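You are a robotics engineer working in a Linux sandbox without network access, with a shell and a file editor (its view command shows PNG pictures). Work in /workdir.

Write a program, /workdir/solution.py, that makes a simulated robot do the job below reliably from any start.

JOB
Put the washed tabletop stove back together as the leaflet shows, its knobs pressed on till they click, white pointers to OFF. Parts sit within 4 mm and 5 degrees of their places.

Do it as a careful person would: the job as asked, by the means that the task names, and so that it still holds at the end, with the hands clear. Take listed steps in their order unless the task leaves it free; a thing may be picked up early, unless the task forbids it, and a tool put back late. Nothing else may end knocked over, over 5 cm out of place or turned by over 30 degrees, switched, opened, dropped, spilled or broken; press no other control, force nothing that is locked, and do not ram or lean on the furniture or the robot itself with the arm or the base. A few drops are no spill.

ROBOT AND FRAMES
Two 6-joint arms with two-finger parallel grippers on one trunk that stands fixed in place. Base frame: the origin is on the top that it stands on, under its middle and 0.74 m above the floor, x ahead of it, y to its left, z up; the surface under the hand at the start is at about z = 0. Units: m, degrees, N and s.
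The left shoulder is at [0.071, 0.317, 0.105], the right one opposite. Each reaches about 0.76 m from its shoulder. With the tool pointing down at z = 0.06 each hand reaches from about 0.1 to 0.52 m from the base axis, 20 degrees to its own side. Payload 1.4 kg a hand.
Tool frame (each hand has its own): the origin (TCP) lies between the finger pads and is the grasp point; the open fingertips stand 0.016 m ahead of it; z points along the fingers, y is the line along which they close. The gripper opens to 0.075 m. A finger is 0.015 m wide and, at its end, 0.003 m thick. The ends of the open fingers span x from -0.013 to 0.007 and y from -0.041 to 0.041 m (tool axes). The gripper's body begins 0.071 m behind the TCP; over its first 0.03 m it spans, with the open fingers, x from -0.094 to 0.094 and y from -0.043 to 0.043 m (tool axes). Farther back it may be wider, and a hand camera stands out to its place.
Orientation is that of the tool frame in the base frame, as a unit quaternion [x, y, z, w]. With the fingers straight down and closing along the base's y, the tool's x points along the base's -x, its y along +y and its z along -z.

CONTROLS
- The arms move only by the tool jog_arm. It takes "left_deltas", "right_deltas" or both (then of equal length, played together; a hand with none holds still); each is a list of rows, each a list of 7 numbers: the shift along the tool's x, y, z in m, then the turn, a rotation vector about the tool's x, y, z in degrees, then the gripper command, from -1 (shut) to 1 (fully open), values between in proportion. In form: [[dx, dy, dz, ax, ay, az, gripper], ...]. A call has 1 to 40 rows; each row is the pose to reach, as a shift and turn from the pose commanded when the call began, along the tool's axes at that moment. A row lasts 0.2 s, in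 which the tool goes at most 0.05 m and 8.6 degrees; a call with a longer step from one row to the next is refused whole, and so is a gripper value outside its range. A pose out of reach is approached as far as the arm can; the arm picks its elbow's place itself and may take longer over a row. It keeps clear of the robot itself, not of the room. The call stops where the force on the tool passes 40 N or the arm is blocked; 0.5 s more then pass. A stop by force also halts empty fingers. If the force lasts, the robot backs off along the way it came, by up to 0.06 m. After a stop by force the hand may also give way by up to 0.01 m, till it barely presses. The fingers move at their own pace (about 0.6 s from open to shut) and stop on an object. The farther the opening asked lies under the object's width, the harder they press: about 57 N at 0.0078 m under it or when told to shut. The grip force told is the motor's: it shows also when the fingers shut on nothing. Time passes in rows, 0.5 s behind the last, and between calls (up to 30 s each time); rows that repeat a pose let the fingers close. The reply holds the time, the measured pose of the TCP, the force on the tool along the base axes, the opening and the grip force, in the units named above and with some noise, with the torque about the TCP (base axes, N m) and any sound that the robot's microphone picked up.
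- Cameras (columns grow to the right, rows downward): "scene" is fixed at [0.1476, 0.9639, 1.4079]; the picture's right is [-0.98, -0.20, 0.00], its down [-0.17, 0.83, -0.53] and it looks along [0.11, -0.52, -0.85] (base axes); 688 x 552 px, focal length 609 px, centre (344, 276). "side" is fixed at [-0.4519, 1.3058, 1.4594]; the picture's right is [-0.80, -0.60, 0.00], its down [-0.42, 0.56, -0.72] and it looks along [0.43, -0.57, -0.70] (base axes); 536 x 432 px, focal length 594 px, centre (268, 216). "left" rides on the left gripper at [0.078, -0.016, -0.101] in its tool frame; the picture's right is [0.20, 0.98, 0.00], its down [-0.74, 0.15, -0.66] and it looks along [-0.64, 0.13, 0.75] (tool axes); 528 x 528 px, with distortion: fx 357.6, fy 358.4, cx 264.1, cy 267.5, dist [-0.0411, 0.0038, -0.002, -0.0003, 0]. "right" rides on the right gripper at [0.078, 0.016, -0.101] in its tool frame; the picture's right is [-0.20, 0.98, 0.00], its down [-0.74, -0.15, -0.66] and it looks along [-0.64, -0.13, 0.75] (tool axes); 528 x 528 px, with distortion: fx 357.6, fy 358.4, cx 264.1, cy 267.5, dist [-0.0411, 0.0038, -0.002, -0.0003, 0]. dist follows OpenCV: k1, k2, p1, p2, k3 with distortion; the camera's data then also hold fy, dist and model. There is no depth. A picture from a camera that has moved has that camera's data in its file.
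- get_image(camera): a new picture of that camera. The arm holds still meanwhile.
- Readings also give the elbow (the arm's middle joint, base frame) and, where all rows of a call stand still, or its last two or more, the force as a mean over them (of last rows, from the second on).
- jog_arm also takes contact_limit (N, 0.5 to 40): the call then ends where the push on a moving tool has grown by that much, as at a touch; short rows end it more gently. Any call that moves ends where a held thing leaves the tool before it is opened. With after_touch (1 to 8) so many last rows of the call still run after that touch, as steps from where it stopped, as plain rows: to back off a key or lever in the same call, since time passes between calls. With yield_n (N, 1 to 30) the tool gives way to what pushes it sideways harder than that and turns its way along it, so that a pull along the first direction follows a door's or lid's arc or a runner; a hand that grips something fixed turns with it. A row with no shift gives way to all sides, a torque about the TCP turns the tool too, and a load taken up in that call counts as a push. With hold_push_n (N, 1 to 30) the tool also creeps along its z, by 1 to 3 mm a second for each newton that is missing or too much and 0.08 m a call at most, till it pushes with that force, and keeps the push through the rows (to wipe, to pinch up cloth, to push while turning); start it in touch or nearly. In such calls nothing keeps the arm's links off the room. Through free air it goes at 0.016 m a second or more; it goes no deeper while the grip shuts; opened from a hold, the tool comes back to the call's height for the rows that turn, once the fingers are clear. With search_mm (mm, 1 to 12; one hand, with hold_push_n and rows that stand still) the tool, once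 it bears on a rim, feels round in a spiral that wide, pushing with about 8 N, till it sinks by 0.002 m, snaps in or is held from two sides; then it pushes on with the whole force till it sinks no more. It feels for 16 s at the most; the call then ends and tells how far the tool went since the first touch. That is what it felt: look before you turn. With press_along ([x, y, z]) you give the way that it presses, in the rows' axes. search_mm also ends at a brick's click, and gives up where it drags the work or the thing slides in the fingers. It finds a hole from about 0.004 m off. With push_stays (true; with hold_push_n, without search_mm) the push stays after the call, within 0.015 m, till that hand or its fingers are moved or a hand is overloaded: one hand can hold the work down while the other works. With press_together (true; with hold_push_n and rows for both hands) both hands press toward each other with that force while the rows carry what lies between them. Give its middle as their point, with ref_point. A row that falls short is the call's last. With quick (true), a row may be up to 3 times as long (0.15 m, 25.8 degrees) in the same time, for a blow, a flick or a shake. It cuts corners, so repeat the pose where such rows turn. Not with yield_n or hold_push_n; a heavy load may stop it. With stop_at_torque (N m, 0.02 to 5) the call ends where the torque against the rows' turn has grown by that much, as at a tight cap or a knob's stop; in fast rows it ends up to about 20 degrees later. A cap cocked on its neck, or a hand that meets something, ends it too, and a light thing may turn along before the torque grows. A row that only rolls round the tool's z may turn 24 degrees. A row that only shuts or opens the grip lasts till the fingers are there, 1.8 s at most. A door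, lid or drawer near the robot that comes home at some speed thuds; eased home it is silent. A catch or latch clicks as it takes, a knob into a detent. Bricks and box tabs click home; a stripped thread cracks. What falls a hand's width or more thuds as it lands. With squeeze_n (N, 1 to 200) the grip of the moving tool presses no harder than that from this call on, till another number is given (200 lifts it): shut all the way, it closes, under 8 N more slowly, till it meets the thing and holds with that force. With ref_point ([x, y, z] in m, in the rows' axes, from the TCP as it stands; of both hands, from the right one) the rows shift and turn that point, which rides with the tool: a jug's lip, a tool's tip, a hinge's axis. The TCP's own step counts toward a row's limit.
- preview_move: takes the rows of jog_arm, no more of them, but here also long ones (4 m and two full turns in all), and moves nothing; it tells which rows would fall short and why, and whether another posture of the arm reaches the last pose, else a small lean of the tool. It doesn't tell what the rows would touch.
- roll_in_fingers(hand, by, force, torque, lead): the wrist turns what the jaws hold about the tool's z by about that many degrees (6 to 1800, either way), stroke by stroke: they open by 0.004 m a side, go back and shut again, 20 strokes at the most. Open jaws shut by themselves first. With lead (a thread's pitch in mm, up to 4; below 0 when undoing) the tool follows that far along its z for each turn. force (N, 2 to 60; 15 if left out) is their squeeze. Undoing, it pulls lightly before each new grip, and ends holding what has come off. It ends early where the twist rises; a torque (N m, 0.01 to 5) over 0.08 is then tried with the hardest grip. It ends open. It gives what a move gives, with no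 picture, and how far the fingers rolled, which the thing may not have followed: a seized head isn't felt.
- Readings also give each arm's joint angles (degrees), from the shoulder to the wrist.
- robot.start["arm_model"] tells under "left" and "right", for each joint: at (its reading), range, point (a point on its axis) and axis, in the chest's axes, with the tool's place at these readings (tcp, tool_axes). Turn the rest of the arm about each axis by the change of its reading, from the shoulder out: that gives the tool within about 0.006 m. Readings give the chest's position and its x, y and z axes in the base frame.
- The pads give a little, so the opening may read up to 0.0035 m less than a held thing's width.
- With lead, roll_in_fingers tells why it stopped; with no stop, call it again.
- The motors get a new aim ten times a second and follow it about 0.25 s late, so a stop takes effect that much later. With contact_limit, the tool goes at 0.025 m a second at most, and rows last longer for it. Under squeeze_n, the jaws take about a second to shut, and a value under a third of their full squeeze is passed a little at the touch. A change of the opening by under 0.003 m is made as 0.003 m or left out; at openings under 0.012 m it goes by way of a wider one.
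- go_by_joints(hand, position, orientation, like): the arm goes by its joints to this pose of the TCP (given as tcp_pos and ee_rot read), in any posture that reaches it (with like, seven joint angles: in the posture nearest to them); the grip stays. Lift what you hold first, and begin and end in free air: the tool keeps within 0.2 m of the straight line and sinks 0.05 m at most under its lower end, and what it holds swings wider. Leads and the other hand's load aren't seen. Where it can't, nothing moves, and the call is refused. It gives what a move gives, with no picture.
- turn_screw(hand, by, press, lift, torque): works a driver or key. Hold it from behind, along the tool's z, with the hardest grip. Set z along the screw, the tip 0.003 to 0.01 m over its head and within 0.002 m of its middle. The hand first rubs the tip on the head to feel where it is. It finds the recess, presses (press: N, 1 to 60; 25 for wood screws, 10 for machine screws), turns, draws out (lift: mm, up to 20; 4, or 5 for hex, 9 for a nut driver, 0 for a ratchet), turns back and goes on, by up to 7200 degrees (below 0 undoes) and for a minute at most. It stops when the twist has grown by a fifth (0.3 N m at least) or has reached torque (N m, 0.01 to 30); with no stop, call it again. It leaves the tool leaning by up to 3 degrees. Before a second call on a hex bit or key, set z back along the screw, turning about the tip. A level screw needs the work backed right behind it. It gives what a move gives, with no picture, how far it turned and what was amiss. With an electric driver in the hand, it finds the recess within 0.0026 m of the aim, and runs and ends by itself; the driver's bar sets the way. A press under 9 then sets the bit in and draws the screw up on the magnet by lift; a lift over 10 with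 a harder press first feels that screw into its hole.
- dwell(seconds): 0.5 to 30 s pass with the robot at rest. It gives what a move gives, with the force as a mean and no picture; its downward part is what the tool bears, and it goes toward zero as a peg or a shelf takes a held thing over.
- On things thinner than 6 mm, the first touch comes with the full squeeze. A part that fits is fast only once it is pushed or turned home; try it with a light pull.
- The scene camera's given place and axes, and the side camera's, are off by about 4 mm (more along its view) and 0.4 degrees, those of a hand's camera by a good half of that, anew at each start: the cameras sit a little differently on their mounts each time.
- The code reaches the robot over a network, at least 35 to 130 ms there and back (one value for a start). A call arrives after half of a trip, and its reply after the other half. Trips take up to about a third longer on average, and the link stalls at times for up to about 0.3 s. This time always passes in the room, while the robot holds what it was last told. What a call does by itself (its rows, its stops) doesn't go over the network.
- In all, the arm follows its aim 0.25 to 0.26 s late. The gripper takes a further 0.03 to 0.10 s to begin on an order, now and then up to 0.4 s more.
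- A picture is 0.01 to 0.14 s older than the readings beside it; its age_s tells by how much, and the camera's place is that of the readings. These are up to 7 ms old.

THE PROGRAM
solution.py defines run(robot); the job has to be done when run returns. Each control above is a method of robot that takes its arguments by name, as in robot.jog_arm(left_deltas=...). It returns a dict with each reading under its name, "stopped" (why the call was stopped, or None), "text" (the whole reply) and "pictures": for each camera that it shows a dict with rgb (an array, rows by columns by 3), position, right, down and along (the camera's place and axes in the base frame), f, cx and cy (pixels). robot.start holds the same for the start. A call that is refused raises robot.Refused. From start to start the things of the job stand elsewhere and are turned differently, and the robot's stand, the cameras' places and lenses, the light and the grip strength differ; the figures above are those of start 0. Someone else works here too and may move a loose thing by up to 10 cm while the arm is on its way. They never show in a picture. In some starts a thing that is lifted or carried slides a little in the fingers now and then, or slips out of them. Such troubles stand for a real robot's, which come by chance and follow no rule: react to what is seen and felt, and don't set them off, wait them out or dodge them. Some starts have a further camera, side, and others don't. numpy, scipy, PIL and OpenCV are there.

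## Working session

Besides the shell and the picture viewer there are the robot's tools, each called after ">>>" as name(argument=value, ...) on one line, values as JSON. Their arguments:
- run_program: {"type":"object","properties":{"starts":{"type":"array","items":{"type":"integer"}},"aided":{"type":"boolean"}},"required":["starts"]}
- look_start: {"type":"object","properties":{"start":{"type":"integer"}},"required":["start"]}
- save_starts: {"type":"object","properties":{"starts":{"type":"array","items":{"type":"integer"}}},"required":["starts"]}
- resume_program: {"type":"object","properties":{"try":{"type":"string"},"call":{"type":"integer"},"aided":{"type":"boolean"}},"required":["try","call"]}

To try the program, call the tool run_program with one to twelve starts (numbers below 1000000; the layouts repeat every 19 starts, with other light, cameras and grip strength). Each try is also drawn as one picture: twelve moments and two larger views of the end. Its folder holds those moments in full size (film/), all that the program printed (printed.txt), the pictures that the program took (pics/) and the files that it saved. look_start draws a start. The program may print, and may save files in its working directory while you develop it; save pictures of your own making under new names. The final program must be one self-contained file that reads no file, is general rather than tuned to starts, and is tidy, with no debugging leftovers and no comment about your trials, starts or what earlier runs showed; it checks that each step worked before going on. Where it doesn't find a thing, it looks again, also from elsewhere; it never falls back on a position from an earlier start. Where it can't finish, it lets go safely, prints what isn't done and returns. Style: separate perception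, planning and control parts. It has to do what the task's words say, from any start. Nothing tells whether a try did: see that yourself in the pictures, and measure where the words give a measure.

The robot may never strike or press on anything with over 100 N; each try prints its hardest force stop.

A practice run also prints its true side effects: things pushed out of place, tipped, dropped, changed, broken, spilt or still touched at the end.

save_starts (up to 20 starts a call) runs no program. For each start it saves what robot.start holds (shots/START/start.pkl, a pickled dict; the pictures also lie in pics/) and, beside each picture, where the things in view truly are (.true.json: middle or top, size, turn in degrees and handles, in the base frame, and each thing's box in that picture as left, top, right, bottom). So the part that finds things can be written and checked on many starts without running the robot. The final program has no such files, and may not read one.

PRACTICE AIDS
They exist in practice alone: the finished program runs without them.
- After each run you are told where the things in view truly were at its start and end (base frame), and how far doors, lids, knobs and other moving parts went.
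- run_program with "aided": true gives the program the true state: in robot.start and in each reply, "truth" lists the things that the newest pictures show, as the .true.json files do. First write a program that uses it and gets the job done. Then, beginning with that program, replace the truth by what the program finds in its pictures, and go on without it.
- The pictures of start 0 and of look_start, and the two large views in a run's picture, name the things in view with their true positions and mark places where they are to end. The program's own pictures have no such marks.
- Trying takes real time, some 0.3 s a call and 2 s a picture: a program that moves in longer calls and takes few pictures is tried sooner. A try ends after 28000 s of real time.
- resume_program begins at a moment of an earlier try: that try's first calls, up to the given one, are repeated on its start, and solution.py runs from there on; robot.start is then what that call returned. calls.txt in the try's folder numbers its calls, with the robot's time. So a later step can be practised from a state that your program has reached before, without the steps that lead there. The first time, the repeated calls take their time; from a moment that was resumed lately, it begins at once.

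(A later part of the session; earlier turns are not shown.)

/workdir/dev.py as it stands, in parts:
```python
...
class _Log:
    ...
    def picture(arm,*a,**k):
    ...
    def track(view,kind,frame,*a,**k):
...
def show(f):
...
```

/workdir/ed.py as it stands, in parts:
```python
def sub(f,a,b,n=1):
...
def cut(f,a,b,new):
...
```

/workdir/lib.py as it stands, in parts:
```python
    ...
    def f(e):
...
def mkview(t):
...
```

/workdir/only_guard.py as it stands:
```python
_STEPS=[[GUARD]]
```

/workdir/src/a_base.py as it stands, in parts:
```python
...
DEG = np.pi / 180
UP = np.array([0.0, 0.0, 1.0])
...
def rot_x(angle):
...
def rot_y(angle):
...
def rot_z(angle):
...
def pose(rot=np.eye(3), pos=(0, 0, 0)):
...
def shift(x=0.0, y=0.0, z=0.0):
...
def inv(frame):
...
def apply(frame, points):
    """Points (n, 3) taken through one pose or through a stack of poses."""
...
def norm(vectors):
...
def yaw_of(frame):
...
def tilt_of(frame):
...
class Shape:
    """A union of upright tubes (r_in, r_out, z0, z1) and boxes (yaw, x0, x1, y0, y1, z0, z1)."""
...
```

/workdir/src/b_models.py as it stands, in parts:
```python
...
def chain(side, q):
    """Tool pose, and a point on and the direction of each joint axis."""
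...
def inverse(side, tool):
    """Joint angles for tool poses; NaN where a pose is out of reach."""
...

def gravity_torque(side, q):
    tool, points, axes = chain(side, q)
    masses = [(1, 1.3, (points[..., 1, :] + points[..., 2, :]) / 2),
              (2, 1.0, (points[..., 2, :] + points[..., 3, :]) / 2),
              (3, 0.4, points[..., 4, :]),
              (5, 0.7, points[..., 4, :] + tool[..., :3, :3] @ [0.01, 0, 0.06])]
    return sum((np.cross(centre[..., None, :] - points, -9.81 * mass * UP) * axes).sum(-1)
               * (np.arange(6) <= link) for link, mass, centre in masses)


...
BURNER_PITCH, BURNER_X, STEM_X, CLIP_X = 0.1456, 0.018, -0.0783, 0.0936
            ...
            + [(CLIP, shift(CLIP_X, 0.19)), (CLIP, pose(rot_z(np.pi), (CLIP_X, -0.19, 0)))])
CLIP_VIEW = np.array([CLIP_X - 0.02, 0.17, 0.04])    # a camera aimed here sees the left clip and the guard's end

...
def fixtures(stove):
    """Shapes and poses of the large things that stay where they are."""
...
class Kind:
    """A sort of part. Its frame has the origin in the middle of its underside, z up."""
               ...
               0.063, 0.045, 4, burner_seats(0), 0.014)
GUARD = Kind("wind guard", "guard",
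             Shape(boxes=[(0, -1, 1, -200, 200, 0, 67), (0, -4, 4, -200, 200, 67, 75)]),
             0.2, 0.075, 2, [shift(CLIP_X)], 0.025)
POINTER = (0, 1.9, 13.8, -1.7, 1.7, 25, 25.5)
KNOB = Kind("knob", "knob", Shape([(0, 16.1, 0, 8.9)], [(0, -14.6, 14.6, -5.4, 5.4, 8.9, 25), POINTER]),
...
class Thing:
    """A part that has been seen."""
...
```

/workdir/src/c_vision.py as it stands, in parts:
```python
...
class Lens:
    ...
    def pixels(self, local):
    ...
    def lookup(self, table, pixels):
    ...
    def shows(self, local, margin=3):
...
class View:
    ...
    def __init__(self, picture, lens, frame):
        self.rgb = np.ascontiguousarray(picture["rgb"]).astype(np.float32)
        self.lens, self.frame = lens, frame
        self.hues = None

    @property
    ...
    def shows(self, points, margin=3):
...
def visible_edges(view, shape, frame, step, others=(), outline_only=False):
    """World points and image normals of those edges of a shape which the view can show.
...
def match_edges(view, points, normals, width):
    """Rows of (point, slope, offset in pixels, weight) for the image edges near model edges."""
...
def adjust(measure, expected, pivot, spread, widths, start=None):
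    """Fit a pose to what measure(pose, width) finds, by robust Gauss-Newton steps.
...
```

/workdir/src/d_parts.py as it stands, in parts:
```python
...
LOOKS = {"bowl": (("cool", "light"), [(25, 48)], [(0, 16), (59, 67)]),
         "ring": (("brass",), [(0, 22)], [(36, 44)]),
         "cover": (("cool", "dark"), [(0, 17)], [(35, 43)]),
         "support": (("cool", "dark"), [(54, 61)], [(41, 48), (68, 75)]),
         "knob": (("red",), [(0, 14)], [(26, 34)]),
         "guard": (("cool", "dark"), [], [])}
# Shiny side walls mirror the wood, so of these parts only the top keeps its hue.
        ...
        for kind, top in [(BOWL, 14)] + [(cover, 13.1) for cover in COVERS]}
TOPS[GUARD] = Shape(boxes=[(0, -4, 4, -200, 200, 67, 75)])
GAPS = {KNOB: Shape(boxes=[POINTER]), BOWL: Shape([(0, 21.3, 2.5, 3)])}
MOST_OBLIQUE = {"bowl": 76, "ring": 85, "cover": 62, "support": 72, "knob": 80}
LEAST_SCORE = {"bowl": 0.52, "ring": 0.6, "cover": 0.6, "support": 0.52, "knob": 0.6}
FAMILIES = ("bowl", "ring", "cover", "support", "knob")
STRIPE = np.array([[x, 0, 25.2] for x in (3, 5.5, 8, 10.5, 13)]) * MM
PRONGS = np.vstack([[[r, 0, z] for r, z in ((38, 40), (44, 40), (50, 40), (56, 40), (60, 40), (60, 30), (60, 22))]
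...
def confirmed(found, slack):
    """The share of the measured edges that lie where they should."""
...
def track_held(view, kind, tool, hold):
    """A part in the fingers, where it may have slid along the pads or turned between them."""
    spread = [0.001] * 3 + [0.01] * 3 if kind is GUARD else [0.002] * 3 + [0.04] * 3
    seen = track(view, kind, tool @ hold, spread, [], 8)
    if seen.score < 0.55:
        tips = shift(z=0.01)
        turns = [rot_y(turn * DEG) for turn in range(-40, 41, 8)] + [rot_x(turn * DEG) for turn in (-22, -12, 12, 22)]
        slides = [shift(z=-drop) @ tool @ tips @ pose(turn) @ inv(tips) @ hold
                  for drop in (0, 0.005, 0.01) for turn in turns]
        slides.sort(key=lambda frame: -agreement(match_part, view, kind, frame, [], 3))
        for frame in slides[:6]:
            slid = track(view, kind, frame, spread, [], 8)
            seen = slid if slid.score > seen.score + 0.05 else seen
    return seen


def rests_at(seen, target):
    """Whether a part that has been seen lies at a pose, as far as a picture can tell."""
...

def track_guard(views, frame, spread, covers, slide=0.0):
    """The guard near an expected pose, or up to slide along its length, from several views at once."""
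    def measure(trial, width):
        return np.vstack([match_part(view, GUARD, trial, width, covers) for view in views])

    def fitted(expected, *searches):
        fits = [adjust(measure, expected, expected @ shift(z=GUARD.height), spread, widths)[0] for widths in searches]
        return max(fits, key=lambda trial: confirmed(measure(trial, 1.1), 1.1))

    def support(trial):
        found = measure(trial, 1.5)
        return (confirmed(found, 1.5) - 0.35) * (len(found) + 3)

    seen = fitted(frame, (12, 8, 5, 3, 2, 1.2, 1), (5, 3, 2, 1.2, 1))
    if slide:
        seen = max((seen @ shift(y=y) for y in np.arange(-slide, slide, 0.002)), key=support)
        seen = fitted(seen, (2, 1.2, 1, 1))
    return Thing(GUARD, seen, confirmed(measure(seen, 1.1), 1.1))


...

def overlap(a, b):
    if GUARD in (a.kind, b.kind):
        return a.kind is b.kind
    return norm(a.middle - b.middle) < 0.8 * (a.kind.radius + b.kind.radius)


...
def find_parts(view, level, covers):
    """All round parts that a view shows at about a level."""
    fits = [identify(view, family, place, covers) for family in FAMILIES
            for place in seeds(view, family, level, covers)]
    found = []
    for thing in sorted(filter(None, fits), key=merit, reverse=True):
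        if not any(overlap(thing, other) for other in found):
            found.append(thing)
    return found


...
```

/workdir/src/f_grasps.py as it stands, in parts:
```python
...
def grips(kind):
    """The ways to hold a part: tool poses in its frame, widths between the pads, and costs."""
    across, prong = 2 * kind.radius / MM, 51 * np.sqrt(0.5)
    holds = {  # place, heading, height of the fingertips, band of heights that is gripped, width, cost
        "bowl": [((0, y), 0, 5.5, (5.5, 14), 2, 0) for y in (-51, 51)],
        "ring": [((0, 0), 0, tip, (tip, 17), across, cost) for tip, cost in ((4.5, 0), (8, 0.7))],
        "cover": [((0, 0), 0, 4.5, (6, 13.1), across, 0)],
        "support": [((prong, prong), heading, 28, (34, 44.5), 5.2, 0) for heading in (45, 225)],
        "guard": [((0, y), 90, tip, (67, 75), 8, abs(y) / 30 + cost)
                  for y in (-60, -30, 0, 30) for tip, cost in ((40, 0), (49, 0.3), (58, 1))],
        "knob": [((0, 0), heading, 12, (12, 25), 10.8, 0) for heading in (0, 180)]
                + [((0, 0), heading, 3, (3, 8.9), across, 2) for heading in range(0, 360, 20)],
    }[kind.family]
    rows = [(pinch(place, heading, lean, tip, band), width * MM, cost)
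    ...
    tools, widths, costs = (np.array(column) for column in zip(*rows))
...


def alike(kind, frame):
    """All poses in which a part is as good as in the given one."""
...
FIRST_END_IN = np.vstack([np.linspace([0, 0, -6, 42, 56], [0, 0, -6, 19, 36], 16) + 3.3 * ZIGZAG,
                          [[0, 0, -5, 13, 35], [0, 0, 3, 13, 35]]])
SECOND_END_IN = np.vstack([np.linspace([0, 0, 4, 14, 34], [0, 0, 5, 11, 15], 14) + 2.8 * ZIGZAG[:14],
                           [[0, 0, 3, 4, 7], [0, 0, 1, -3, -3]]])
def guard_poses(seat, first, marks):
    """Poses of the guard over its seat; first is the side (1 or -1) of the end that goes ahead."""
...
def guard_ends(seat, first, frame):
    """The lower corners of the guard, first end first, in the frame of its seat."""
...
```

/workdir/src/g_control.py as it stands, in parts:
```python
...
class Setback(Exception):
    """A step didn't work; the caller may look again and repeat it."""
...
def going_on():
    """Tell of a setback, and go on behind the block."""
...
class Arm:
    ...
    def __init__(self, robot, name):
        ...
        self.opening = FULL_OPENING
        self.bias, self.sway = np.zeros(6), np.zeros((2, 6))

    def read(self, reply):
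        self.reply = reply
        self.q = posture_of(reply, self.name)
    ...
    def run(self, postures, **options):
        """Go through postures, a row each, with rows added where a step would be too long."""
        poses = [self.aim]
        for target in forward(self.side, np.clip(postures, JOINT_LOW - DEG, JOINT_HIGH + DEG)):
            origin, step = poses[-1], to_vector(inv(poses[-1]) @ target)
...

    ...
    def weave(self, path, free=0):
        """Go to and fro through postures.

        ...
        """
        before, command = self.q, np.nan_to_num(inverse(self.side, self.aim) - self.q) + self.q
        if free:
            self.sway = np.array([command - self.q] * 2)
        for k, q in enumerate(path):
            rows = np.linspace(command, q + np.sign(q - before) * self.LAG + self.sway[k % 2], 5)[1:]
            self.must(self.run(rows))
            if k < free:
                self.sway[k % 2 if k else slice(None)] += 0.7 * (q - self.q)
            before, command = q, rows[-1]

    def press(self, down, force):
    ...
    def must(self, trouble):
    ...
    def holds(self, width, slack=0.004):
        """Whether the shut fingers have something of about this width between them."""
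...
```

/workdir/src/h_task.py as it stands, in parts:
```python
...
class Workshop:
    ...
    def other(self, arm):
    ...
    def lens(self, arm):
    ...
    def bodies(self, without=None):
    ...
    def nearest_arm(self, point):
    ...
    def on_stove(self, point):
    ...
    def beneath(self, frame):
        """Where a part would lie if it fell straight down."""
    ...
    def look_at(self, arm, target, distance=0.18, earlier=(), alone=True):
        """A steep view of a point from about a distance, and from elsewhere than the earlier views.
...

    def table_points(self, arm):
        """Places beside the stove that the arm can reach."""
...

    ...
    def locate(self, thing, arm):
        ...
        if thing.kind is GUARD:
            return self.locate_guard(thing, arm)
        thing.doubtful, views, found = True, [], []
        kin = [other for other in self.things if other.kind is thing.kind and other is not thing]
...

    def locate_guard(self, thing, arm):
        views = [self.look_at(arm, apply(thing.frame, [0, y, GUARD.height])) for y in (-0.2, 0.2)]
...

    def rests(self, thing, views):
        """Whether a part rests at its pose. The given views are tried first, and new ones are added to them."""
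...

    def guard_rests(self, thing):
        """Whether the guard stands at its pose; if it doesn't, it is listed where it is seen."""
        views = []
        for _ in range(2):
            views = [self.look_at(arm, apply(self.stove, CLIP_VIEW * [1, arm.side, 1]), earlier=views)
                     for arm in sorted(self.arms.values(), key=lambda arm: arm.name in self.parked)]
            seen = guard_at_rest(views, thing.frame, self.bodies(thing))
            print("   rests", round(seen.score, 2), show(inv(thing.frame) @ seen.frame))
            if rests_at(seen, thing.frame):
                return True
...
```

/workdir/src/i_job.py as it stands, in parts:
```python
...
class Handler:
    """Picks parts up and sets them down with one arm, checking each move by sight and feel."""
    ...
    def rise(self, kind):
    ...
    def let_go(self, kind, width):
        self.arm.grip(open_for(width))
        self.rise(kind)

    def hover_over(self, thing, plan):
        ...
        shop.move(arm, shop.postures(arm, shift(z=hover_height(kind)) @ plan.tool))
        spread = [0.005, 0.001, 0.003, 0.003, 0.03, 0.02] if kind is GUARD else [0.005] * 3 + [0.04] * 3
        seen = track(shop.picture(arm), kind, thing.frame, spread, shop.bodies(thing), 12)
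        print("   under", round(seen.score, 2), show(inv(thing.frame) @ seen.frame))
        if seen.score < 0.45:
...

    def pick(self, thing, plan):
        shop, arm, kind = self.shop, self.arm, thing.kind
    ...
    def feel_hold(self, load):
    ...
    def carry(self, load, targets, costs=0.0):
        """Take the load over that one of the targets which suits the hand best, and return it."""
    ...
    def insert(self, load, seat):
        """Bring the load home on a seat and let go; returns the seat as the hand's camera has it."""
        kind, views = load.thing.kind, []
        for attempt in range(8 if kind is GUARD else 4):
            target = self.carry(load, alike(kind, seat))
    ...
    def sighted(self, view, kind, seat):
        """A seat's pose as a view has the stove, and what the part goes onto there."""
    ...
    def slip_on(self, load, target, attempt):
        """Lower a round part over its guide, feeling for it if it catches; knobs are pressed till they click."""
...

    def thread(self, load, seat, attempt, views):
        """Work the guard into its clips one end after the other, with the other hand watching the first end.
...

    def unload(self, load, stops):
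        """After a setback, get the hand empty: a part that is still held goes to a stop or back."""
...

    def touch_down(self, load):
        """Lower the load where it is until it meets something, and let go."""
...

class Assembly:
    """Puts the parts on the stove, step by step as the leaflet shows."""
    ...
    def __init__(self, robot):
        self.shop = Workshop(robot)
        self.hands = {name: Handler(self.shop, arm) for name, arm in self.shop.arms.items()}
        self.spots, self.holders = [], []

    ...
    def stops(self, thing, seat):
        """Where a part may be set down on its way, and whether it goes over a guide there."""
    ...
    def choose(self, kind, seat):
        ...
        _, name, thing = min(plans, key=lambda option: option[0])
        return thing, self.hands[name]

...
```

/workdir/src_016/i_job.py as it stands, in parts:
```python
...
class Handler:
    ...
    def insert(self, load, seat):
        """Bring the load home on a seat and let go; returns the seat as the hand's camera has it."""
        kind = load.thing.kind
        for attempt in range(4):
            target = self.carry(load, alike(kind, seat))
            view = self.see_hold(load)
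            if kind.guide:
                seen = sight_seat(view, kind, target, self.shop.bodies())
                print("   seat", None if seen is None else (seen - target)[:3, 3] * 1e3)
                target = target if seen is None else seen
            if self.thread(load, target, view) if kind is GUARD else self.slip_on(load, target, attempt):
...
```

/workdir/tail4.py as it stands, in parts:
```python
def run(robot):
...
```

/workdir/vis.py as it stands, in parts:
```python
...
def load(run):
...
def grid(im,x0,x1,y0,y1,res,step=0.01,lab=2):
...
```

View /workdir/v/a.png

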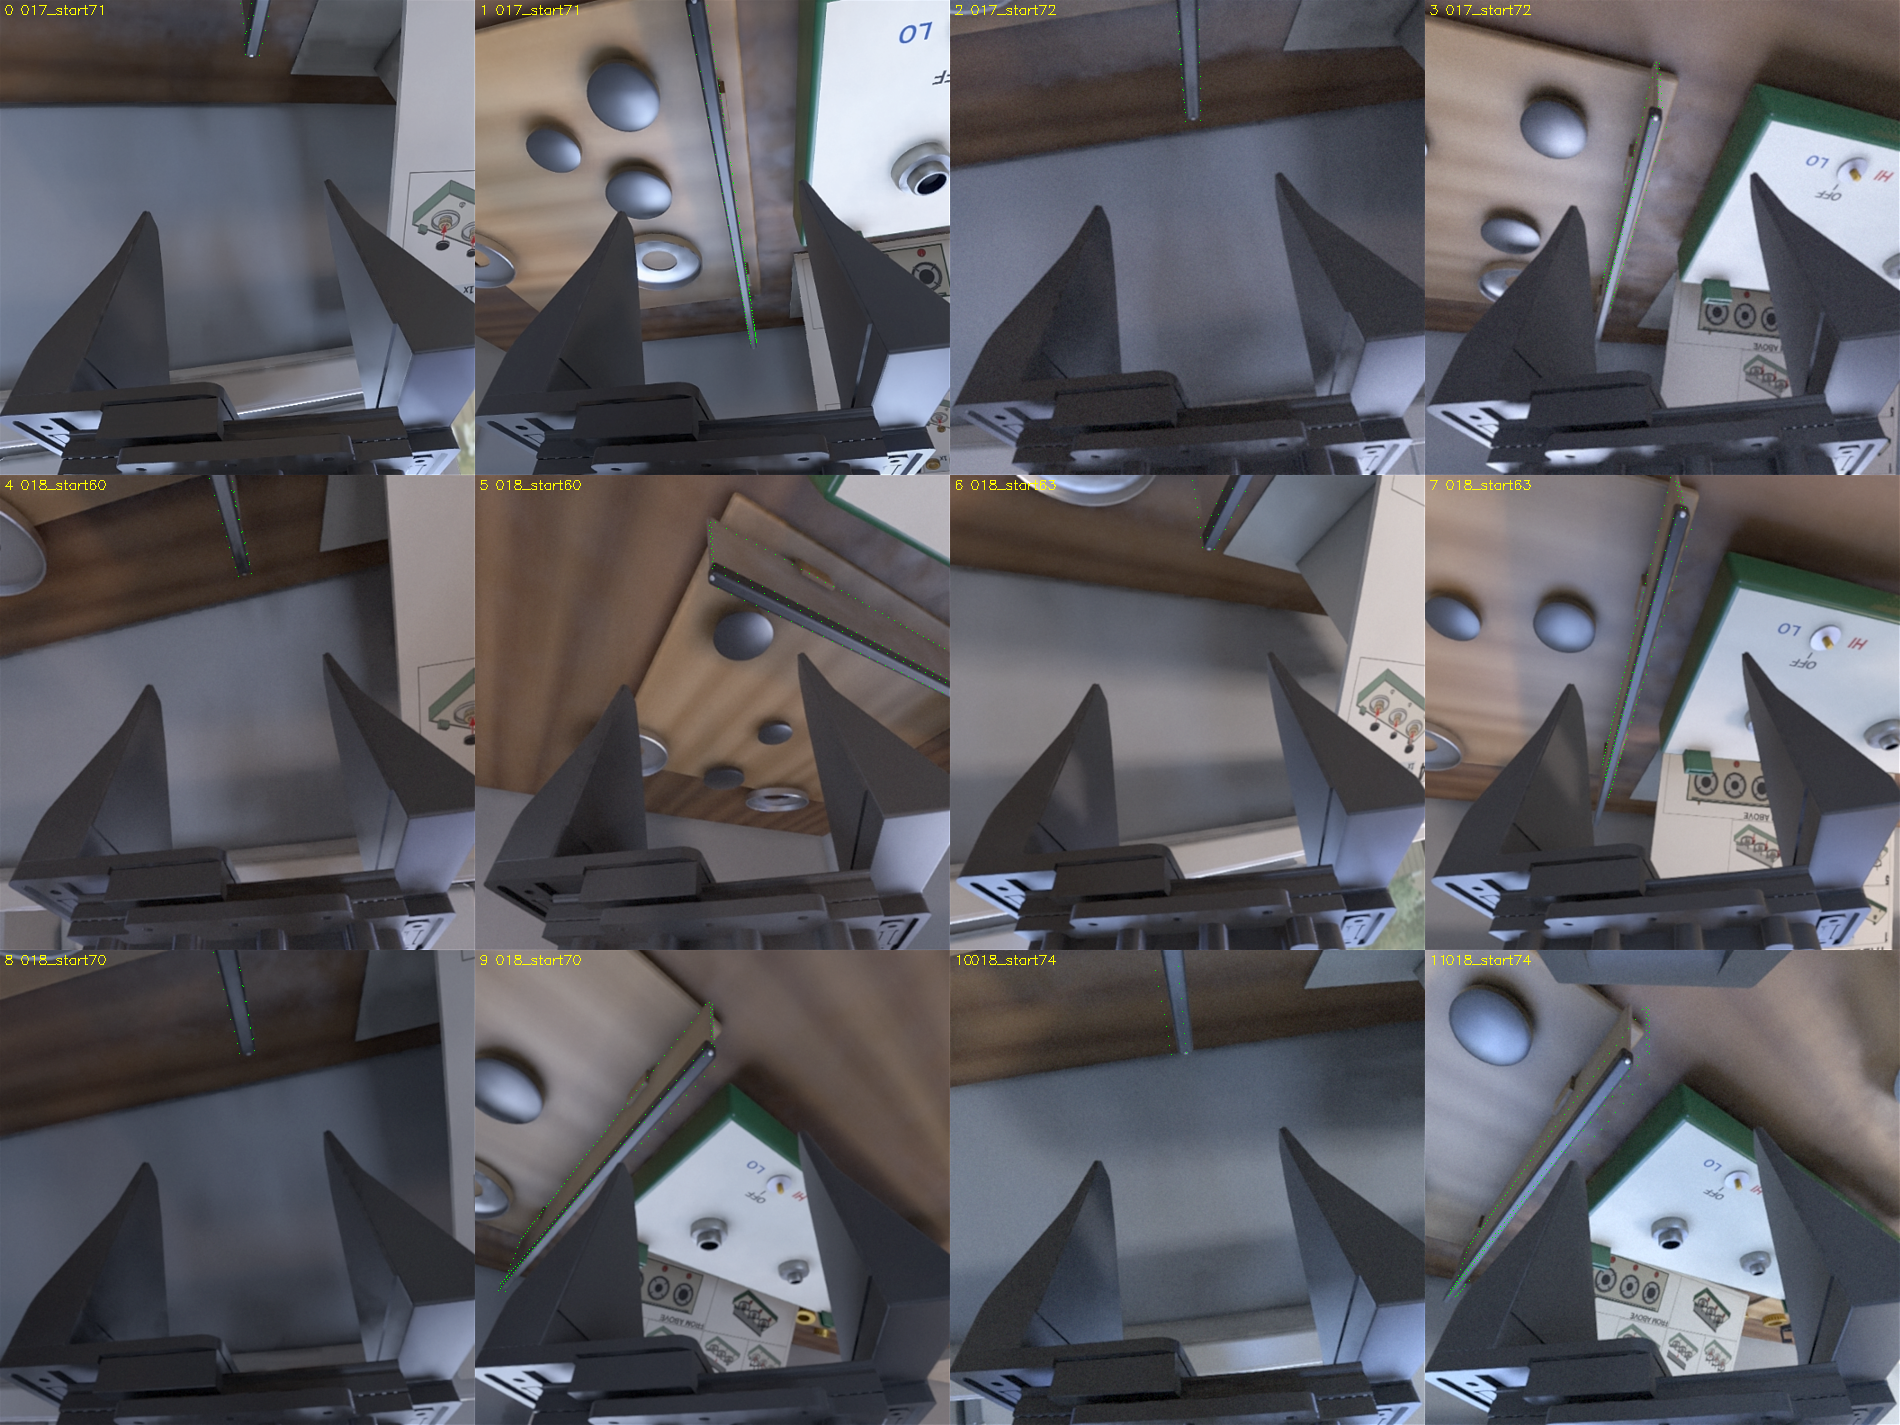

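```bash
cd /workdir; export OMP_NUM_THREADS=1; cp -r src src_018; cat ed.py; cat > e1.py <<'E'
from ed import *
cut('d','def track_guard(','def overlap(a, b):','''def edge_directions(view):
    """A map of the picture's edges: twice their direction as a phase, their clearness as a size up to 1."""
    if view.directions is None:
        down, across = np.gradient(cv2.GaussianBlur(view.rgb, (0, 0), 1), axis=(0, 1))
        slope = across + 1j * down
        field = (slope ** 2).sum(2) / ((abs(slope) ** 2).sum(2) + 15)
        view.directions = cv2.GaussianBlur(field.real, (0, 0), 1) + 1j * cv2.GaussianBlur(field.imag, (0, 0), 1)
    return view.directions


def swings(pivot, across, up, roll=0.0):
    """Turns of the guard about the point of its trim at y = pivot.

    They take its farther end up to so far across and up or down, and its lower edge up to roll aside.
    """
    lever, centre = GUARD.radius + abs(pivot), shift(0, pivot, GUARD.height)
    across, up, roll = (grid.ravel() for grid in np.meshgrid(
        *(np.linspace(-reach, reach, 2 * round(reach / 0.0015) + 1) for reach in (across, up, roll))))
    return centre @ pose(rot_z(across / lever) @ rot_x(up / lever) @ rot_y(roll / GUARD.height)) @ inv(centre)


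def slides(reach):
    """Shifts of the guard along its length."""
    return pose(pos=np.outer(np.arange(-reach, reach, 0.001), [0, 1, 0]))


def best_move(views, shape, frame, moves, covers):
    """The pose after that one of the moves which lays the most of a shape's edges on edges in the pictures."""
    trials, scores = frame @ moves, 0
    for view in views:
        points, normals = visible_edges(view, shape, frame, 0.003, covers)
        local = view.local(apply(trials @ inv(frame), points))
        found = view.lens.lookup(edge_directions(view), view.lens.pixels(local))
        along = (found * (normals @ [1, -1j]) ** 2).real
        scores = scores + ((along - 0.35) * view.lens.shows(local)) @ np.maximum(norm(points - view.eye), 0.2) ** -2
    return trials[np.argmax(scores)]


def sight_guard(views, shape, frame, searches, covers):
    """The guard as several views show a shape of it, after trying each set of moves in turn."""
    def measure(trial, width):
        return np.vstack([match_edges(view, *visible_edges(view, shape, trial, 0.003, covers), width)
                          for view in views])

    for moves in searches:
        frame = best_move(views, shape, frame, moves, covers)
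    spread = [0.002] * 3 + [0.01, 0.002 if shape is TRIM else 0.03, 0.01]
    seen, _ = adjust(measure, frame, frame @ shift(z=GUARD.height), spread, (2.5, 1.5, 1.2, 1))
    return Thing(GUARD, seen, confirmed(measure(seen, 1.1), 1.1))


def standing_guard(views, frame, covers):
    """The guard in its holders, where its plate mirrors the board and only the trim can be made out."""
    line = [swings(end, 0.012, 0.003) for end in (GUARD.radius, -GUARD.radius)]
    return sight_guard(views, TRIM, frame, 2 * (line + [slides(0.06)]), covers)


def guard_on_stove(views, frame, covers):
    """The guard as it was let go: either end may be in its clip, on it or beside it."""
    line = [swings(end, 0.015, 0.03, 0.003) for end in (GUARD.radius, -GUARD.radius)]
    return sight_guard(views, GUARD.shape, frame, 2 * (line + [slides(0.015)]), covers)


def guard_in_hand(views, frame, grip, end, covers):
    """The guard held at y = grip, where it may have sagged or turned, as views of its end at y = end show it."""
    searches = [swings(grip, 0.009, 0.036, 0.003), slides(0.03), swings(end, 0.004, 0.012),
                swings(grip, 0.004, 0.006, 0.006), slides(0.01)]
    return sight_guard(views, GUARD.shape, frame, searches, covers)


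''')
sub('d','''TOPS[GUARD] = Shape(boxes=[(0, -4, 4, -200, 200, 67, 75)])
''','')
sub('d','''         "knob": (("red",), [(0, 14)], [(26, 34)]),
         "guard": (("cool", "dark"), [], [])}''','''         "knob": (("red",), [(0, 14)], [(26, 34)])}''')
sub('d','FAMILIES = ("bowl", "ring", "cover", "support", "knob")\n','')
sub('d','for family in FAMILIES\n','for family in LOOKS\n')
sub('d','''    spread = [0.001] * 3 + [0.01] * 3 if kind is GUARD else [0.002] * 3 + [0.04] * 3
''','''    spread = [0.002] * 3 + [0.04] * 3
''')
sub('b','''GUARD = Kind("wind guard", "guard",
             Shape(boxes=[(0, -1, 1, -200, 200, 0, 67), (0, -4, 4, -200, 200, 67, 75)]),
             0.2, 0.075, 2, [shift(CLIP_X)], 0.025)
''','''GUARD_BOXES = [(0, -1, 1, -200, 200, 0, 67), (0, -4, 4, -200, 200, 67, 75)]
GUARD = Kind("wind guard", "guard", Shape(boxes=GUARD_BOXES), 0.2, 0.075, 2, [shift(CLIP_X)], 0.025)
TRIM = Shape(boxes=GUARD_BOXES[1:])
''')
sub('c','        self.hues = None\n','        self.hues = self.directions = None\n')
E
python3 e1.py; grep -n FAMILIES src/*; cat > t.py <<'E'
from lib import *
D=pickle.load(open('g6.pkl','rb')); ims=[]
for d in D:
    V=[mkview(t) for t in d['views']]; cov=fixtures(d['S']); t0=time.time()
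    tr=d['truth']; f=lambda F:(apply(inv(tr@shift(z=.075)),apply(F,[0,0,.075]))*1e3).round()
    g=standing_guard(V[:2],d['guess'],cov); g1=standing_guard(V[1:2],d['guess'],cov)
    print(d['run'],f(d['guess']),'->',f(g.frame),round((yaw_of(inv(tr)@g.frame)/DEG+90)%180-90,1),round(tilt_of(g.frame)/DEG,1),round(g.score,2),'| near only',f(g1.frame),round(g1.score,2),round(time.time()-t0,1))
E
python3 t.py
```

```text
def sub(f,a,b,n=1):
    f=[x for x in __import__('glob').glob('/workdir/src/%s_*.py'%f)][0] if len(f)==1 else f
    s=open(f).read(); assert s.count(a)>=1,(f,a); open(f,'w').write(s.replace(a,b) if n==0 else s.replace(a,b,n))
def cut(f,a,b,new):
    f=[x for x in __import__('glob').glob('/workdir/src/%s_*.py'%f)][0] if len(f)==1 else f
    s=open(f).read(); i=s.index(a); j=s.index(b,i+1) if b else len(s); open(f,'w').write(s[:i]+new+s[j:])
015_start28 [ -0. -10.  -1.] -> [-1. -0. -1.] -0.1 0.1 0.69 | near only [-2. -1. -6.] 0.84 0.1
016_start61 [-0.  2. -1.] -> [-0.  2.  0.] -0.2 0.2 0.66 | near only [-1. -0. -6.] 0.81 0.1
016_start63 [ -0. -11.  -1.] -> [ 1.  1. -2.] 0.5 0.0 0.58 | near only [ 1.  2. -3.] 0.58 0.1
016_start67 [-1.  1. -1.] -> [ 0.  0. -4.] 0.4 0.7 0.78 | near only [ 0.  0. -3.] 0.86 0.1
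016_start68 [-1. -0. -1.] -> [-2.  0. -1.] -0.1 0.4 0.74 | near only [-1. -3. -4.] 0.83 0.1
016_start69 [ -0. -37.  -1.] -> [-0. -1. -5.] 0.3 0.1 0.72 | near only [  2. -34.  -7.] 0.72 0.1
017_start58 [-0. -5. -1.] -> [-7. -5. -1.] 0.1 0.0 0.63 | near only [-0.  0. -5.] 0.79 0.1
017_start60 [ 2.  4. -1.] -> [-4.  3. -4.] -1.6 1.8 0.59 | near only [-2.  3. -1.] 0.64 0.1
017_start62 [ 1.  2. -1.] -> [-0.  3. -1.] 0.3 0.1 0.62 | near only [-4.  3. -1.] 0.6 0.1
017_start63 [ 0. -1. -1.] -> [-0.  3.  0.] 0.6 0.4 0.59 | near only [-0. -0. -6.] 0.63 0.1
017_start70 [-3.  2. -1.] -> [-0.  1. -3.] 0.7 0.4 0.62 | near only [-0.  1. -4.] 0.66 0.1
017_start71 [ -0. -42.  -1.] -> [-1. -0. -3.] -0.2 0.5 0.75 | near only [ -2. -30.  -9.] 0.75 0.2
017_start72 [-1. 11. -1.] -> [ 0. -3. -3.] 0.4 0.7 0.68 | near only [ 1.  1. -0.] 0.78 0.1
017_start74 [ 6.  4. -1.] -> [ -2.  -9. -13.] 1.8 1.2 0.7 | near only [ -3. -42.  -8.] 0.71 0.1
018_start60 [ 0.  2. -1.] -> [-4.  2. -5.] -1.4 1.5 0.59 | near only [-3.  2. -4.] 0.64 0.1
018_start63 [  0. -29.  -1.] -> [ 1.  0. -6.] 0.6 0.2 0.68 | near only [ 1.  0. -6.] 0.68 0.1
018_start65 [-0.  1. -1.] -> [ 0.  0. -5.] -0.1 0.4 0.78 | near only [-1. -3. -4.] 0.83 0.1
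018_start68 [-1.  3. -1.] -> [-1.  2.  2.] 0.2 0.0 0.75 | near only [-3. -2. -4.] 0.74 0.1
018_start70 [-2.  2. -1.] -> [ 0. -1. -3.] 0.4 0.4 0.62 | near only [ 1.  1. -4.] 0.68 0.1
018_start71 [ -0. -46.  -1.] -> [-2. -1. -4.] -0.2 0.5 0.75 | near only [ -2. -27.  -7.] 0.78 0.1
018_start72 [-1. 29. -1.] -> [-0.  2. -2.] 0.5 0.7 0.68 | near only [-0.  2. -2.] 0.69 0.1
018_start74 [ 6.  4. -1.] -> [ -3.  -6. -11.] 1.9 1.8 0.67 | near only [-5. -9. -6.] 0.7 0.2
```

```bash
cd /workdir; export OMP_NUM_THREADS=1; cat > e1.py <<'E'
from ed import *
sub('d','''    spread = [0.002] * 3 + [0.01, 0.002 if shape is TRIM else 0.03, 0.01]
''','''    spread = [0.002, 0.002, 0.0005, 0.002, 0.002, 0.01] if shape is TRIM else [0.002] * 3 + [0.01, 0.03, 0.01]
''')
sub('d','swings(end, 0.012, 0.003) for end','swings(end, 0.012, 0) for end')
E
python3 e1.py; python3 t.py
```

```text
015_start28 [ -0. -10.  -1.] -> [-2.  0. -0.] -0.1 0.0 0.69 | near only [-2.  0. -1.] 0.77 0.1
016_start61 [-0.  2. -1.] -> [-0.  2. -1.] 0.3 0.0 0.69 | near only [-1.  2. -1.] 0.74 0.1
016_start63 [ -0. -11.  -1.] -> [ 0.  2. -1.] 0.4 0.0 0.55 | near only [ 1.  2. -1.] 0.56 0.1
016_start67 [-1.  1. -1.] -> [-1.  1. -1.] 0.2 0.0 0.74 | near only [-0.  1. -1.] 0.83 0.1
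016_start68 [-1. -0. -1.] -> [-1.  1. -1.] 0.1 0.0 0.74 | near only [-5. -1. -1.] 0.69 0.1
016_start69 [ -0. -37.  -1.] -> [-1.  0. -1.] 0.2 0.0 0.72 | near only [ -0. -33.  -1.] 0.72 0.1
017_start58 [-0. -5. -1.] -> [-7. -5. -1.] 0.1 0.1 0.63 | near only [-0.  2. -1.] 0.77 0.1
017_start60 [ 2.  4. -1.] -> [-3.  3. -1.] -1.4 0.0 0.48 | near only [-1.  4. -0.] 0.63 0.1
017_start62 [ 1.  2. -1.] -> [-0.  3. -1.] 0.3 0.0 0.61 | near only [-2.  3. -1.] 0.65 0.1
017_start63 [ 0. -1. -1.] -> [-0.  2. -0.] 0.4 0.0 0.58 | near only [-2. -0. -1.] 0.59 0.1
017_start70 [-3.  2. -1.] -> [-1.  1. -1.] 0.6 0.0 0.61 | near only [-1.  1. -0.] 0.66 0.1
017_start71 [ -0. -42.  -1.] -> [-1.  2. -1.] -0.2 0.0 0.76 | near only [ -2. -39.  -1.] 0.7 0.1
017_start72 [-1. 11. -1.] -> [ 0.  1. -0.] 0.4 0.0 0.7 | near only [ 1.  1. -0.] 0.78 0.1
017_start74 [ 6.  4. -1.] -> [-5. -5. -1.] 1.7 0.0 0.47 | near only [-6. -5. -1.] 0.66 0.1
018_start60 [ 0.  2. -1.] -> [-3.  3. -1.] -1.3 0.0 0.47 | near only [-2.  2. -0.] 0.64 0.1
018_start63 [  0. -29.  -1.] -> [-0.  2. -1.] 0.1 0.0 0.73 | near only [ 0.  1. -1.] 0.67 0.1
018_start65 [-0.  1. -1.] -> [-0.  2. -1.] 0.1 0.0 0.72 | near only [-2.  2. -1.] 0.8 0.1
018_start68 [-1.  3. -1.] -> [-0.  1. -0.] 0.5 0.0 0.74 | near only [-2.  1. -1.] 0.81 0.1
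018_start70 [-2.  2. -1.] -> [-1.  1. -0.] 0.5 0.0 0.65 | near only [-1.  1. -0.] 0.68 0.1
018_start71 [ -0. -46.  -1.] -> [-2.  1. -1.] -0.2 0.0 0.75 | near only [ -2. -46.  -1.] 0.77 0.1
018_start72 [-1. 29. -1.] -> [-0.  1. -1.] 0.5 0.0 0.67 | near only [ 0.  1. -1.] 0.67 0.1
018_start74 [ 6.  4. -1.] -> [-3. -5. -1.] 2.1 0.0 0.44 | near only [-6. -5. -1.] 0.66 0.1
```

```bash
cd /workdir; export OMP_NUM_THREADS=1; cat > e1.py <<'E'
from ed import *
# ---- models
sub('b','''def gravity_torque(side, q):''','''def sag(side, q, centre):
    """How far the joints give under the guard's weight, when its centre is at a point of the tool frame."""
    tool, points, axes = chain(side, q)
    levers = (np.cross(apply(tool, [centre]) - points, -UP) * axes).sum(-1)
    return levers * np.array([2, 2, 2, 16, 16, 16]) * DEG


def gravity_torque(side, q):''')
sub('b','''CLIP_VIEW = np.array([CLIP_X - 0.02, 0.17, 0.04])''','''CLIP_VIEW = np.array([CLIP_X - 0.01, 0.18, 0.05])''')
# ---- planning
sub('f','for y in (-60, -30, 0, 30) for tip','for y in (-120, -90, -60, -30, 0, 30) for tip')
# ---- control
sub('g','''        self.bias, self.sway = np.zeros(6), np.zeros((2, 6))
''','''        self.bias, self.sway = np.zeros(6), np.zeros((2, 6))
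        self.command = self.q
        self.burden = None      # the guard's centre in the tool frame, while the arm bears it
''')
sub('g','''        poses = [self.aim]
        for target''','''        poses, self.command = [self.aim], postures[-1]
        if self.burden is not None:
            postures = postures - sag(self.side, postures, self.burden)
        for target''')
sub('g','''        before, command = self.q, np.nan_to_num(inverse(self.side, self.aim) - self.q) + self.q
        if free:
            self.sway = np.array([command - self.q] * 2)
        for k, q in enumerate(path):
            rows = np.linspace(command, q + np.sign(q - before) * self.LAG + self.sway[k % 2], 5)[1:]
            self.must(self.run(rows))
            if k < free:
                self.sway[k % 2 if k else slice(None)] += 0.7 * (q - self.q)
            before, command = q, rows[-1]
''','''        if free:
            self.sway = np.array([self.command - self.q] * 2)
        for k, (before, q) in enumerate(zip([self.q, *path], path)):
            self.must(self.run(np.linspace(self.command, q + np.sign(q - before) * self.LAG + self.sway[k % 2], 5)[1:]))
            if k < free:
                self.sway[k % 2 if k else slice(None)] += 0.7 * (q - self.q)
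''')
# ---- workshop
sub('h','''    def table_points(self, arm):''','''    def look_twice(self, arm, target, distance, alone=True):
        """Two views of a point, from different sides."""
        first = self.look_at(arm, target, distance, alone=alone)
        return [first, self.look_at(arm, target, distance, [first], alone)]

    def table_points(self, arm):''')
sub('h','''            return self.locate_guard(thing, arm)
''','''            return self.locate_guard(thing)
''')
cut('h','    def locate_guard(self, thing, arm):','    def rests(self, thing, views):','''    def see_guard(self, thing, distance=0.21):
        """The guard as two views of either end show it."""
        ends = sorted(apply(thing.frame, [[0, y, 0.05] for y in (-0.195, 0.195)]),
                      key=lambda end: self.nearest_arm(end).name in self.parked)
        views = [view for end in ends for view in self.look_twice(self.nearest_arm(end), end, distance)]
        sight = guard_on_stove if self.on_stove(thing.middle) else standing_guard
        seen = sight(views, thing.frame, self.bodies(thing))
        print("   guard", round(seen.score, 2), show(inv(thing.frame) @ seen.frame))
        return seen

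    def locate_guard(self, thing):
        seen = self.see_guard(thing)
        self.things.remove(thing)
        if seen.score < 0.35:
            return None
        self.things.append(seen)
        return seen

''')
cut('h','    def guard_rests(self, thing):',None,'''    def guard_rests(self, thing):
        """Whether the guard stands at its pose; if it doesn't, it is listed where it is seen."""
        for distance in (0.21, 0.27):
            seen = self.see_guard(thing, distance)
            if rests_at(seen, thing.frame):
                return True
        thing.frame = seen.frame
        return False
''')
# ---- handler
sub('i','''        spread = [0.005, 0.001, 0.003, 0.003, 0.03, 0.02] if kind is GUARD else [0.005] * 3 + [0.04] * 3
        seen = track(shop.picture(arm), kind, thing.frame, spread, shop.bodies(thing), 12)
''','''        seen = self.see_under(shop.picture(arm), thing)
''')
sub('i','''    def pick(self, thing, plan):''','''    def see_under(self, view, thing):
        return track(view, thing.kind, thing.frame, [0.005] * 3 + [0.04] * 3, self.shop.bodies(thing), 12)

    def pick(self, thing, plan):''')
cut('i','''        kind, views = load.thing.kind, []
''','''            self.rise(kind)
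        raise Setback("the %s doesn't go home"''','''        kind = load.thing.kind
        for attempt in range(4):
            target = self.carry(load, alike(kind, seat))
            target = self.sighted(self.see_hold(load), kind, target)
            if self.slip_on(load, target, attempt):
                self.let_go(kind, load.width)
                return target
''')
cut('i','    def thread(self, load, seat, attempt, views):','    def unload(self, load, stops):','')
cut('i','    def unload(self, load, stops):','    def touch_down(self, load):','''    def ways_out(self, load, stops):
        """How a load may be put down after a setback: at a stop, back where it was, or where it is."""
        return ([functools.partial(self.put, load, *stop) for stop in stops[:1]]
                + [functools.partial(self.set_down, load, load.origin, look) for look in (True, False)]
                + [functools.partial(self.touch_down, load)])

    def unload(self, load, stops):
        """Get the hand empty after a setback."""
        arm, thing = self.arm, load.thing
        for way in self.ways_out(load, stops):
            if arm.holds(load.width, 0.02):
                with going_on():
                    self.rise(thing.kind)
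                    thing.frame = way()
                    return
        thing.frame = self.shop.beneath(self.shop.tool(arm) @ load.hold)
        self.let_go(thing.kind, load.width)

''')
sub('i','''class Assembly:''','''class GuardHandler(Handler):
    """Handles the wind guard. It is too long for the holding hand's camera, so the other hand watches."""

    def see_under(self, view, thing):
        line = [swings(end, 0.012, 0) for end in (GUARD.radius, -GUARD.radius)]
        return sight_guard([view], TRIM, thing.frame, 2 * line, self.shop.bodies(thing))

    def pick(self, thing, plan):
        load = super().pick(thing, plan)
        self.arm.burden = apply(load.hold, UP * GUARD.height / 2)
        return load

    def let_go(self, kind, width):
        self.arm.burden = None
        super().let_go(kind, width)

    def see_hold(self, load):
        self.feel_hold(load)
        load.thing.frame = self.shop.tool(self.arm) @ load.hold

    def ways_out(self, load, stops):
        return [functools.partial(self.touch_down, load)]

    def insert(self, load, seat):
        for attempt in range(8):
            with going_on():
                load.hold = load.hold @ inv(self.carry(load, alike(GUARD, seat))) @ seat
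                self.thread(load, seat, attempt)
                self.let_go(GUARD, load.width)
                return seat
            self.feel_hold(load)
            self.rise(GUARD)
        raise Setback("the wind guard doesn't go home")

    def thread(self, load, seat, attempt):
        """Work the guard into its clips, the end at the other hand first.

        Later attempts are watched from elsewhere, and aim the second end a little aside.
        """
        shop, arm, first = self.shop, self.arm, -self.arm.side
        distance, aside = 0.21 + 0.03 * (attempt % 3), 1.5 * (attempt // 2) * (-1) ** attempt
        self.watch(load, seat, distance)
        arm.weave(shop.postures(arm, guard_poses(seat, first, FIRST_END_IN) @ inv(load.hold)), 10)
        across, _, height = self.watch(load, seat, distance)[0]
        if abs(across) > 0.0035 or height > 0.022:
            raise Setback("the guard's first end missed its clip")
        arm.weave(shop.postures(arm, guard_poses(seat, first, SECOND_END_IN + [0, aside, 0, 0, 0]) @ inv(load.hold)))
        across, _, height = self.watch(load, seat, distance).T
        if abs(across).max() > 0.005 or height.max() > 0.014:
            raise Setback("the guard's second end missed its clip")

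    def watch(self, load, seat, distance):
        """Measure with both hands' cameras how the guard is held; returns where its ends are."""
        shop, arm, thing, first = self.shop, self.arm, load.thing, -self.arm.side
        self.see_hold(load)
        views = shop.look_twice(shop.other(arm), apply(shop.stove, CLIP_VIEW * [1, first, 1]), distance, alone=False)
        views.append(shop.picture(arm, shop.DRIFT))
        seen = guard_in_hand(views, thing.frame, inv(load.hold)[1, 3], first * GUARD.radius, shop.bodies(thing))
        print("   both", round(seen.score, 2), show(inv(thing.frame) @ seen.frame), guard_ends(seat, first, seen.frame).ravel() * 1e3)
        if seen.score < 0.42:
            raise Setback("the wind guard can't be made out in the hand")
        thing.frame, load.hold = seen.frame, inv(shop.tool(arm)) @ seen.frame
        return guard_ends(seat, first, seen.frame)


class Assembly:''')
sub('i','''        self.hands = {name: Handler(self.shop, arm) for name, arm in self.shop.arms.items()}
''','')
sub('i','''        return thing, self.hands[name]''','''        return thing, (GuardHandler if kind is GUARD else Handler)(shop, shop.arms[name])''')
E
python3 e1.py; ./build.sh dev.py tail4.py only_guard.py; python3 g2.py | tail -19; python3 g4.py | sed -n 21,39p
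```

```text
2602 solution.py
0 ['right lean 30 tcp y 61 z 57 cost 6.3', 'right lean 30 tcp y 61 z 57 cost 6.3']
1 ['right lean 24 tcp y 3 z 57 cost 2.7', 'right lean 24 tcp y 3 z 57 cost 2.7']
2 ['right lean 30 tcp y 1 z 57 cost 3.7', 'right lean 30 tcp y 1 z 57 cost 3.7']
3 ['right lean 16 tcp y -24 z 57 cost 4.2', 'right lean 16 tcp y -24 z 57 cost 4.2']
4 ['right lean 30 tcp y 31 z 57 cost 4.9', 'right lean 30 tcp y 31 z 57 cost 4.9']
5 ['right lean 24 tcp y 3 z 57 cost 2.9', 'right lean 24 tcp y 3 z 57 cost 2.9']
6 ['right lean 24 tcp y 63 z 57 cost 4.3', 'right lean 24 tcp y 63 z 57 cost 4.3']
7 ['right lean 30 tcp y 61 z 57 cost 6.3', 'right lean 30 tcp y 61 z 57 cost 6.3']
8 ['right lean 30 tcp y 91 z 57 cost 6.6', 'right lean 30 tcp y 91 z 57 cost 6.6']
9 ['right lean 24 tcp y 3 z 57 cost 2.2', 'right lean 24 tcp y 3 z 57 cost 2.2']
10 ['right lean 24 tcp y 93 z 57 cost 5.8', 'right lean 24 tcp y 93 z 57 cost 5.8']
11 ['right lean 30 tcp y 91 z 57 cost 6.7', 'right lean 30 tcp y 91 z 57 cost 6.7']
12 ['right lean 24 tcp y 3 z 57 cost 2.2', 'right lean 24 tcp y 3 z 57 cost 2.2']
13 ['left lean 24 tcp y 20 z 74 cost 7.3', 'left lean 24 tcp y 20 z 74 cost 7.3']
14 ['right lean 16 tcp y 6 z 57 cost 1.5', 'right lean 16 tcp y 6 z 57 cost 1.5']
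15 ['right lean 24 tcp y 63 z 57 cost 4.3', 'right lean 24 tcp y 63 z 57 cost 4.3']
16 ['right lean 30 tcp y 31 z 57 cost 4.8', 'right lean 30 tcp y 31 z 57 cost 4.8']
17 ['right lean 24 tcp y 3 z 57 cost 2.2', 'right lean 24 tcp y 3 z 57 cost 2.2']
18 ['right lean 30 tcp y 1 z 57 cost 3.5', 'right lean 30 tcp y 1 z 57 cost 3.5']
right [-35 -24 -12   0   8  16  24  30  35  40  45  52  60  68]
[[4.1 4.1 4.4 4.9 5.4 5.9 6.5 7.2 inf inf inf inf 2.  2.1 2.7 3.4]
 [4.4 4.4 4.7 5.2 5.7 6.2 6.8 7.5 inf inf inf inf 2.6 2.1 2.7 3.4]
 [5.1 5.1 5.4 5.9 6.4 6.9 7.5 8.3 inf inf inf inf inf 2.3 2.7 3.4]
 [3.  3.1 3.4 3.9 4.4 4.9 5.4 6.1 inf inf inf inf inf 2.5 2.7 3.3]
 [3.3 3.4 3.7 4.2 4.7 5.2 5.7 6.4 inf inf inf inf inf 3.1 2.7 3.3]
 [4.1 4.1 4.4 4.9 5.4 5.9 6.4 7.1 inf inf inf inf inf inf 2.7 3.3]
 [2.  2.1 2.4 2.8 3.3 inf inf inf inf inf inf inf inf inf 2.9 3.3]
 [2.3 2.4 2.7 3.1 3.6 4.1 inf inf inf inf inf inf inf inf 3.5 3.3]
 [3.1 3.1 3.4 3.8 4.3 4.8 5.4 inf inf inf inf inf inf inf inf 3.3]
 [1.  1.1 1.4 1.8 2.3 inf inf inf inf inf inf inf inf inf inf 3.4]
 [1.4 1.4 1.7 2.1 2.6 3.1 inf inf inf inf inf inf inf inf inf 3.9]
 [2.3 2.1 2.4 2.8 3.3 3.8 4.3 inf inf inf inf inf inf inf inf 4.3]
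 [0.1 0.1 0.4 0.8 1.3 inf inf inf inf inf inf inf inf inf inf inf]
 [0.7 0.4 0.7 1.1 1.6 2.  inf inf inf inf inf inf inf inf inf inf]
 [2.  1.1 1.4 1.8 2.3 2.7 3.3 inf inf inf inf inf inf inf inf inf]
 [1.5 1.1 1.4 1.8 2.2 inf inf inf inf inf inf inf inf inf inf inf]
 [inf 1.4 1.7 2.1 2.5 3.  inf inf inf inf inf inf inf inf inf inf]
 [inf 2.1 2.4 2.8 3.2 3.7 4.2 inf inf inf inf inf inf inf inf inf]]
```

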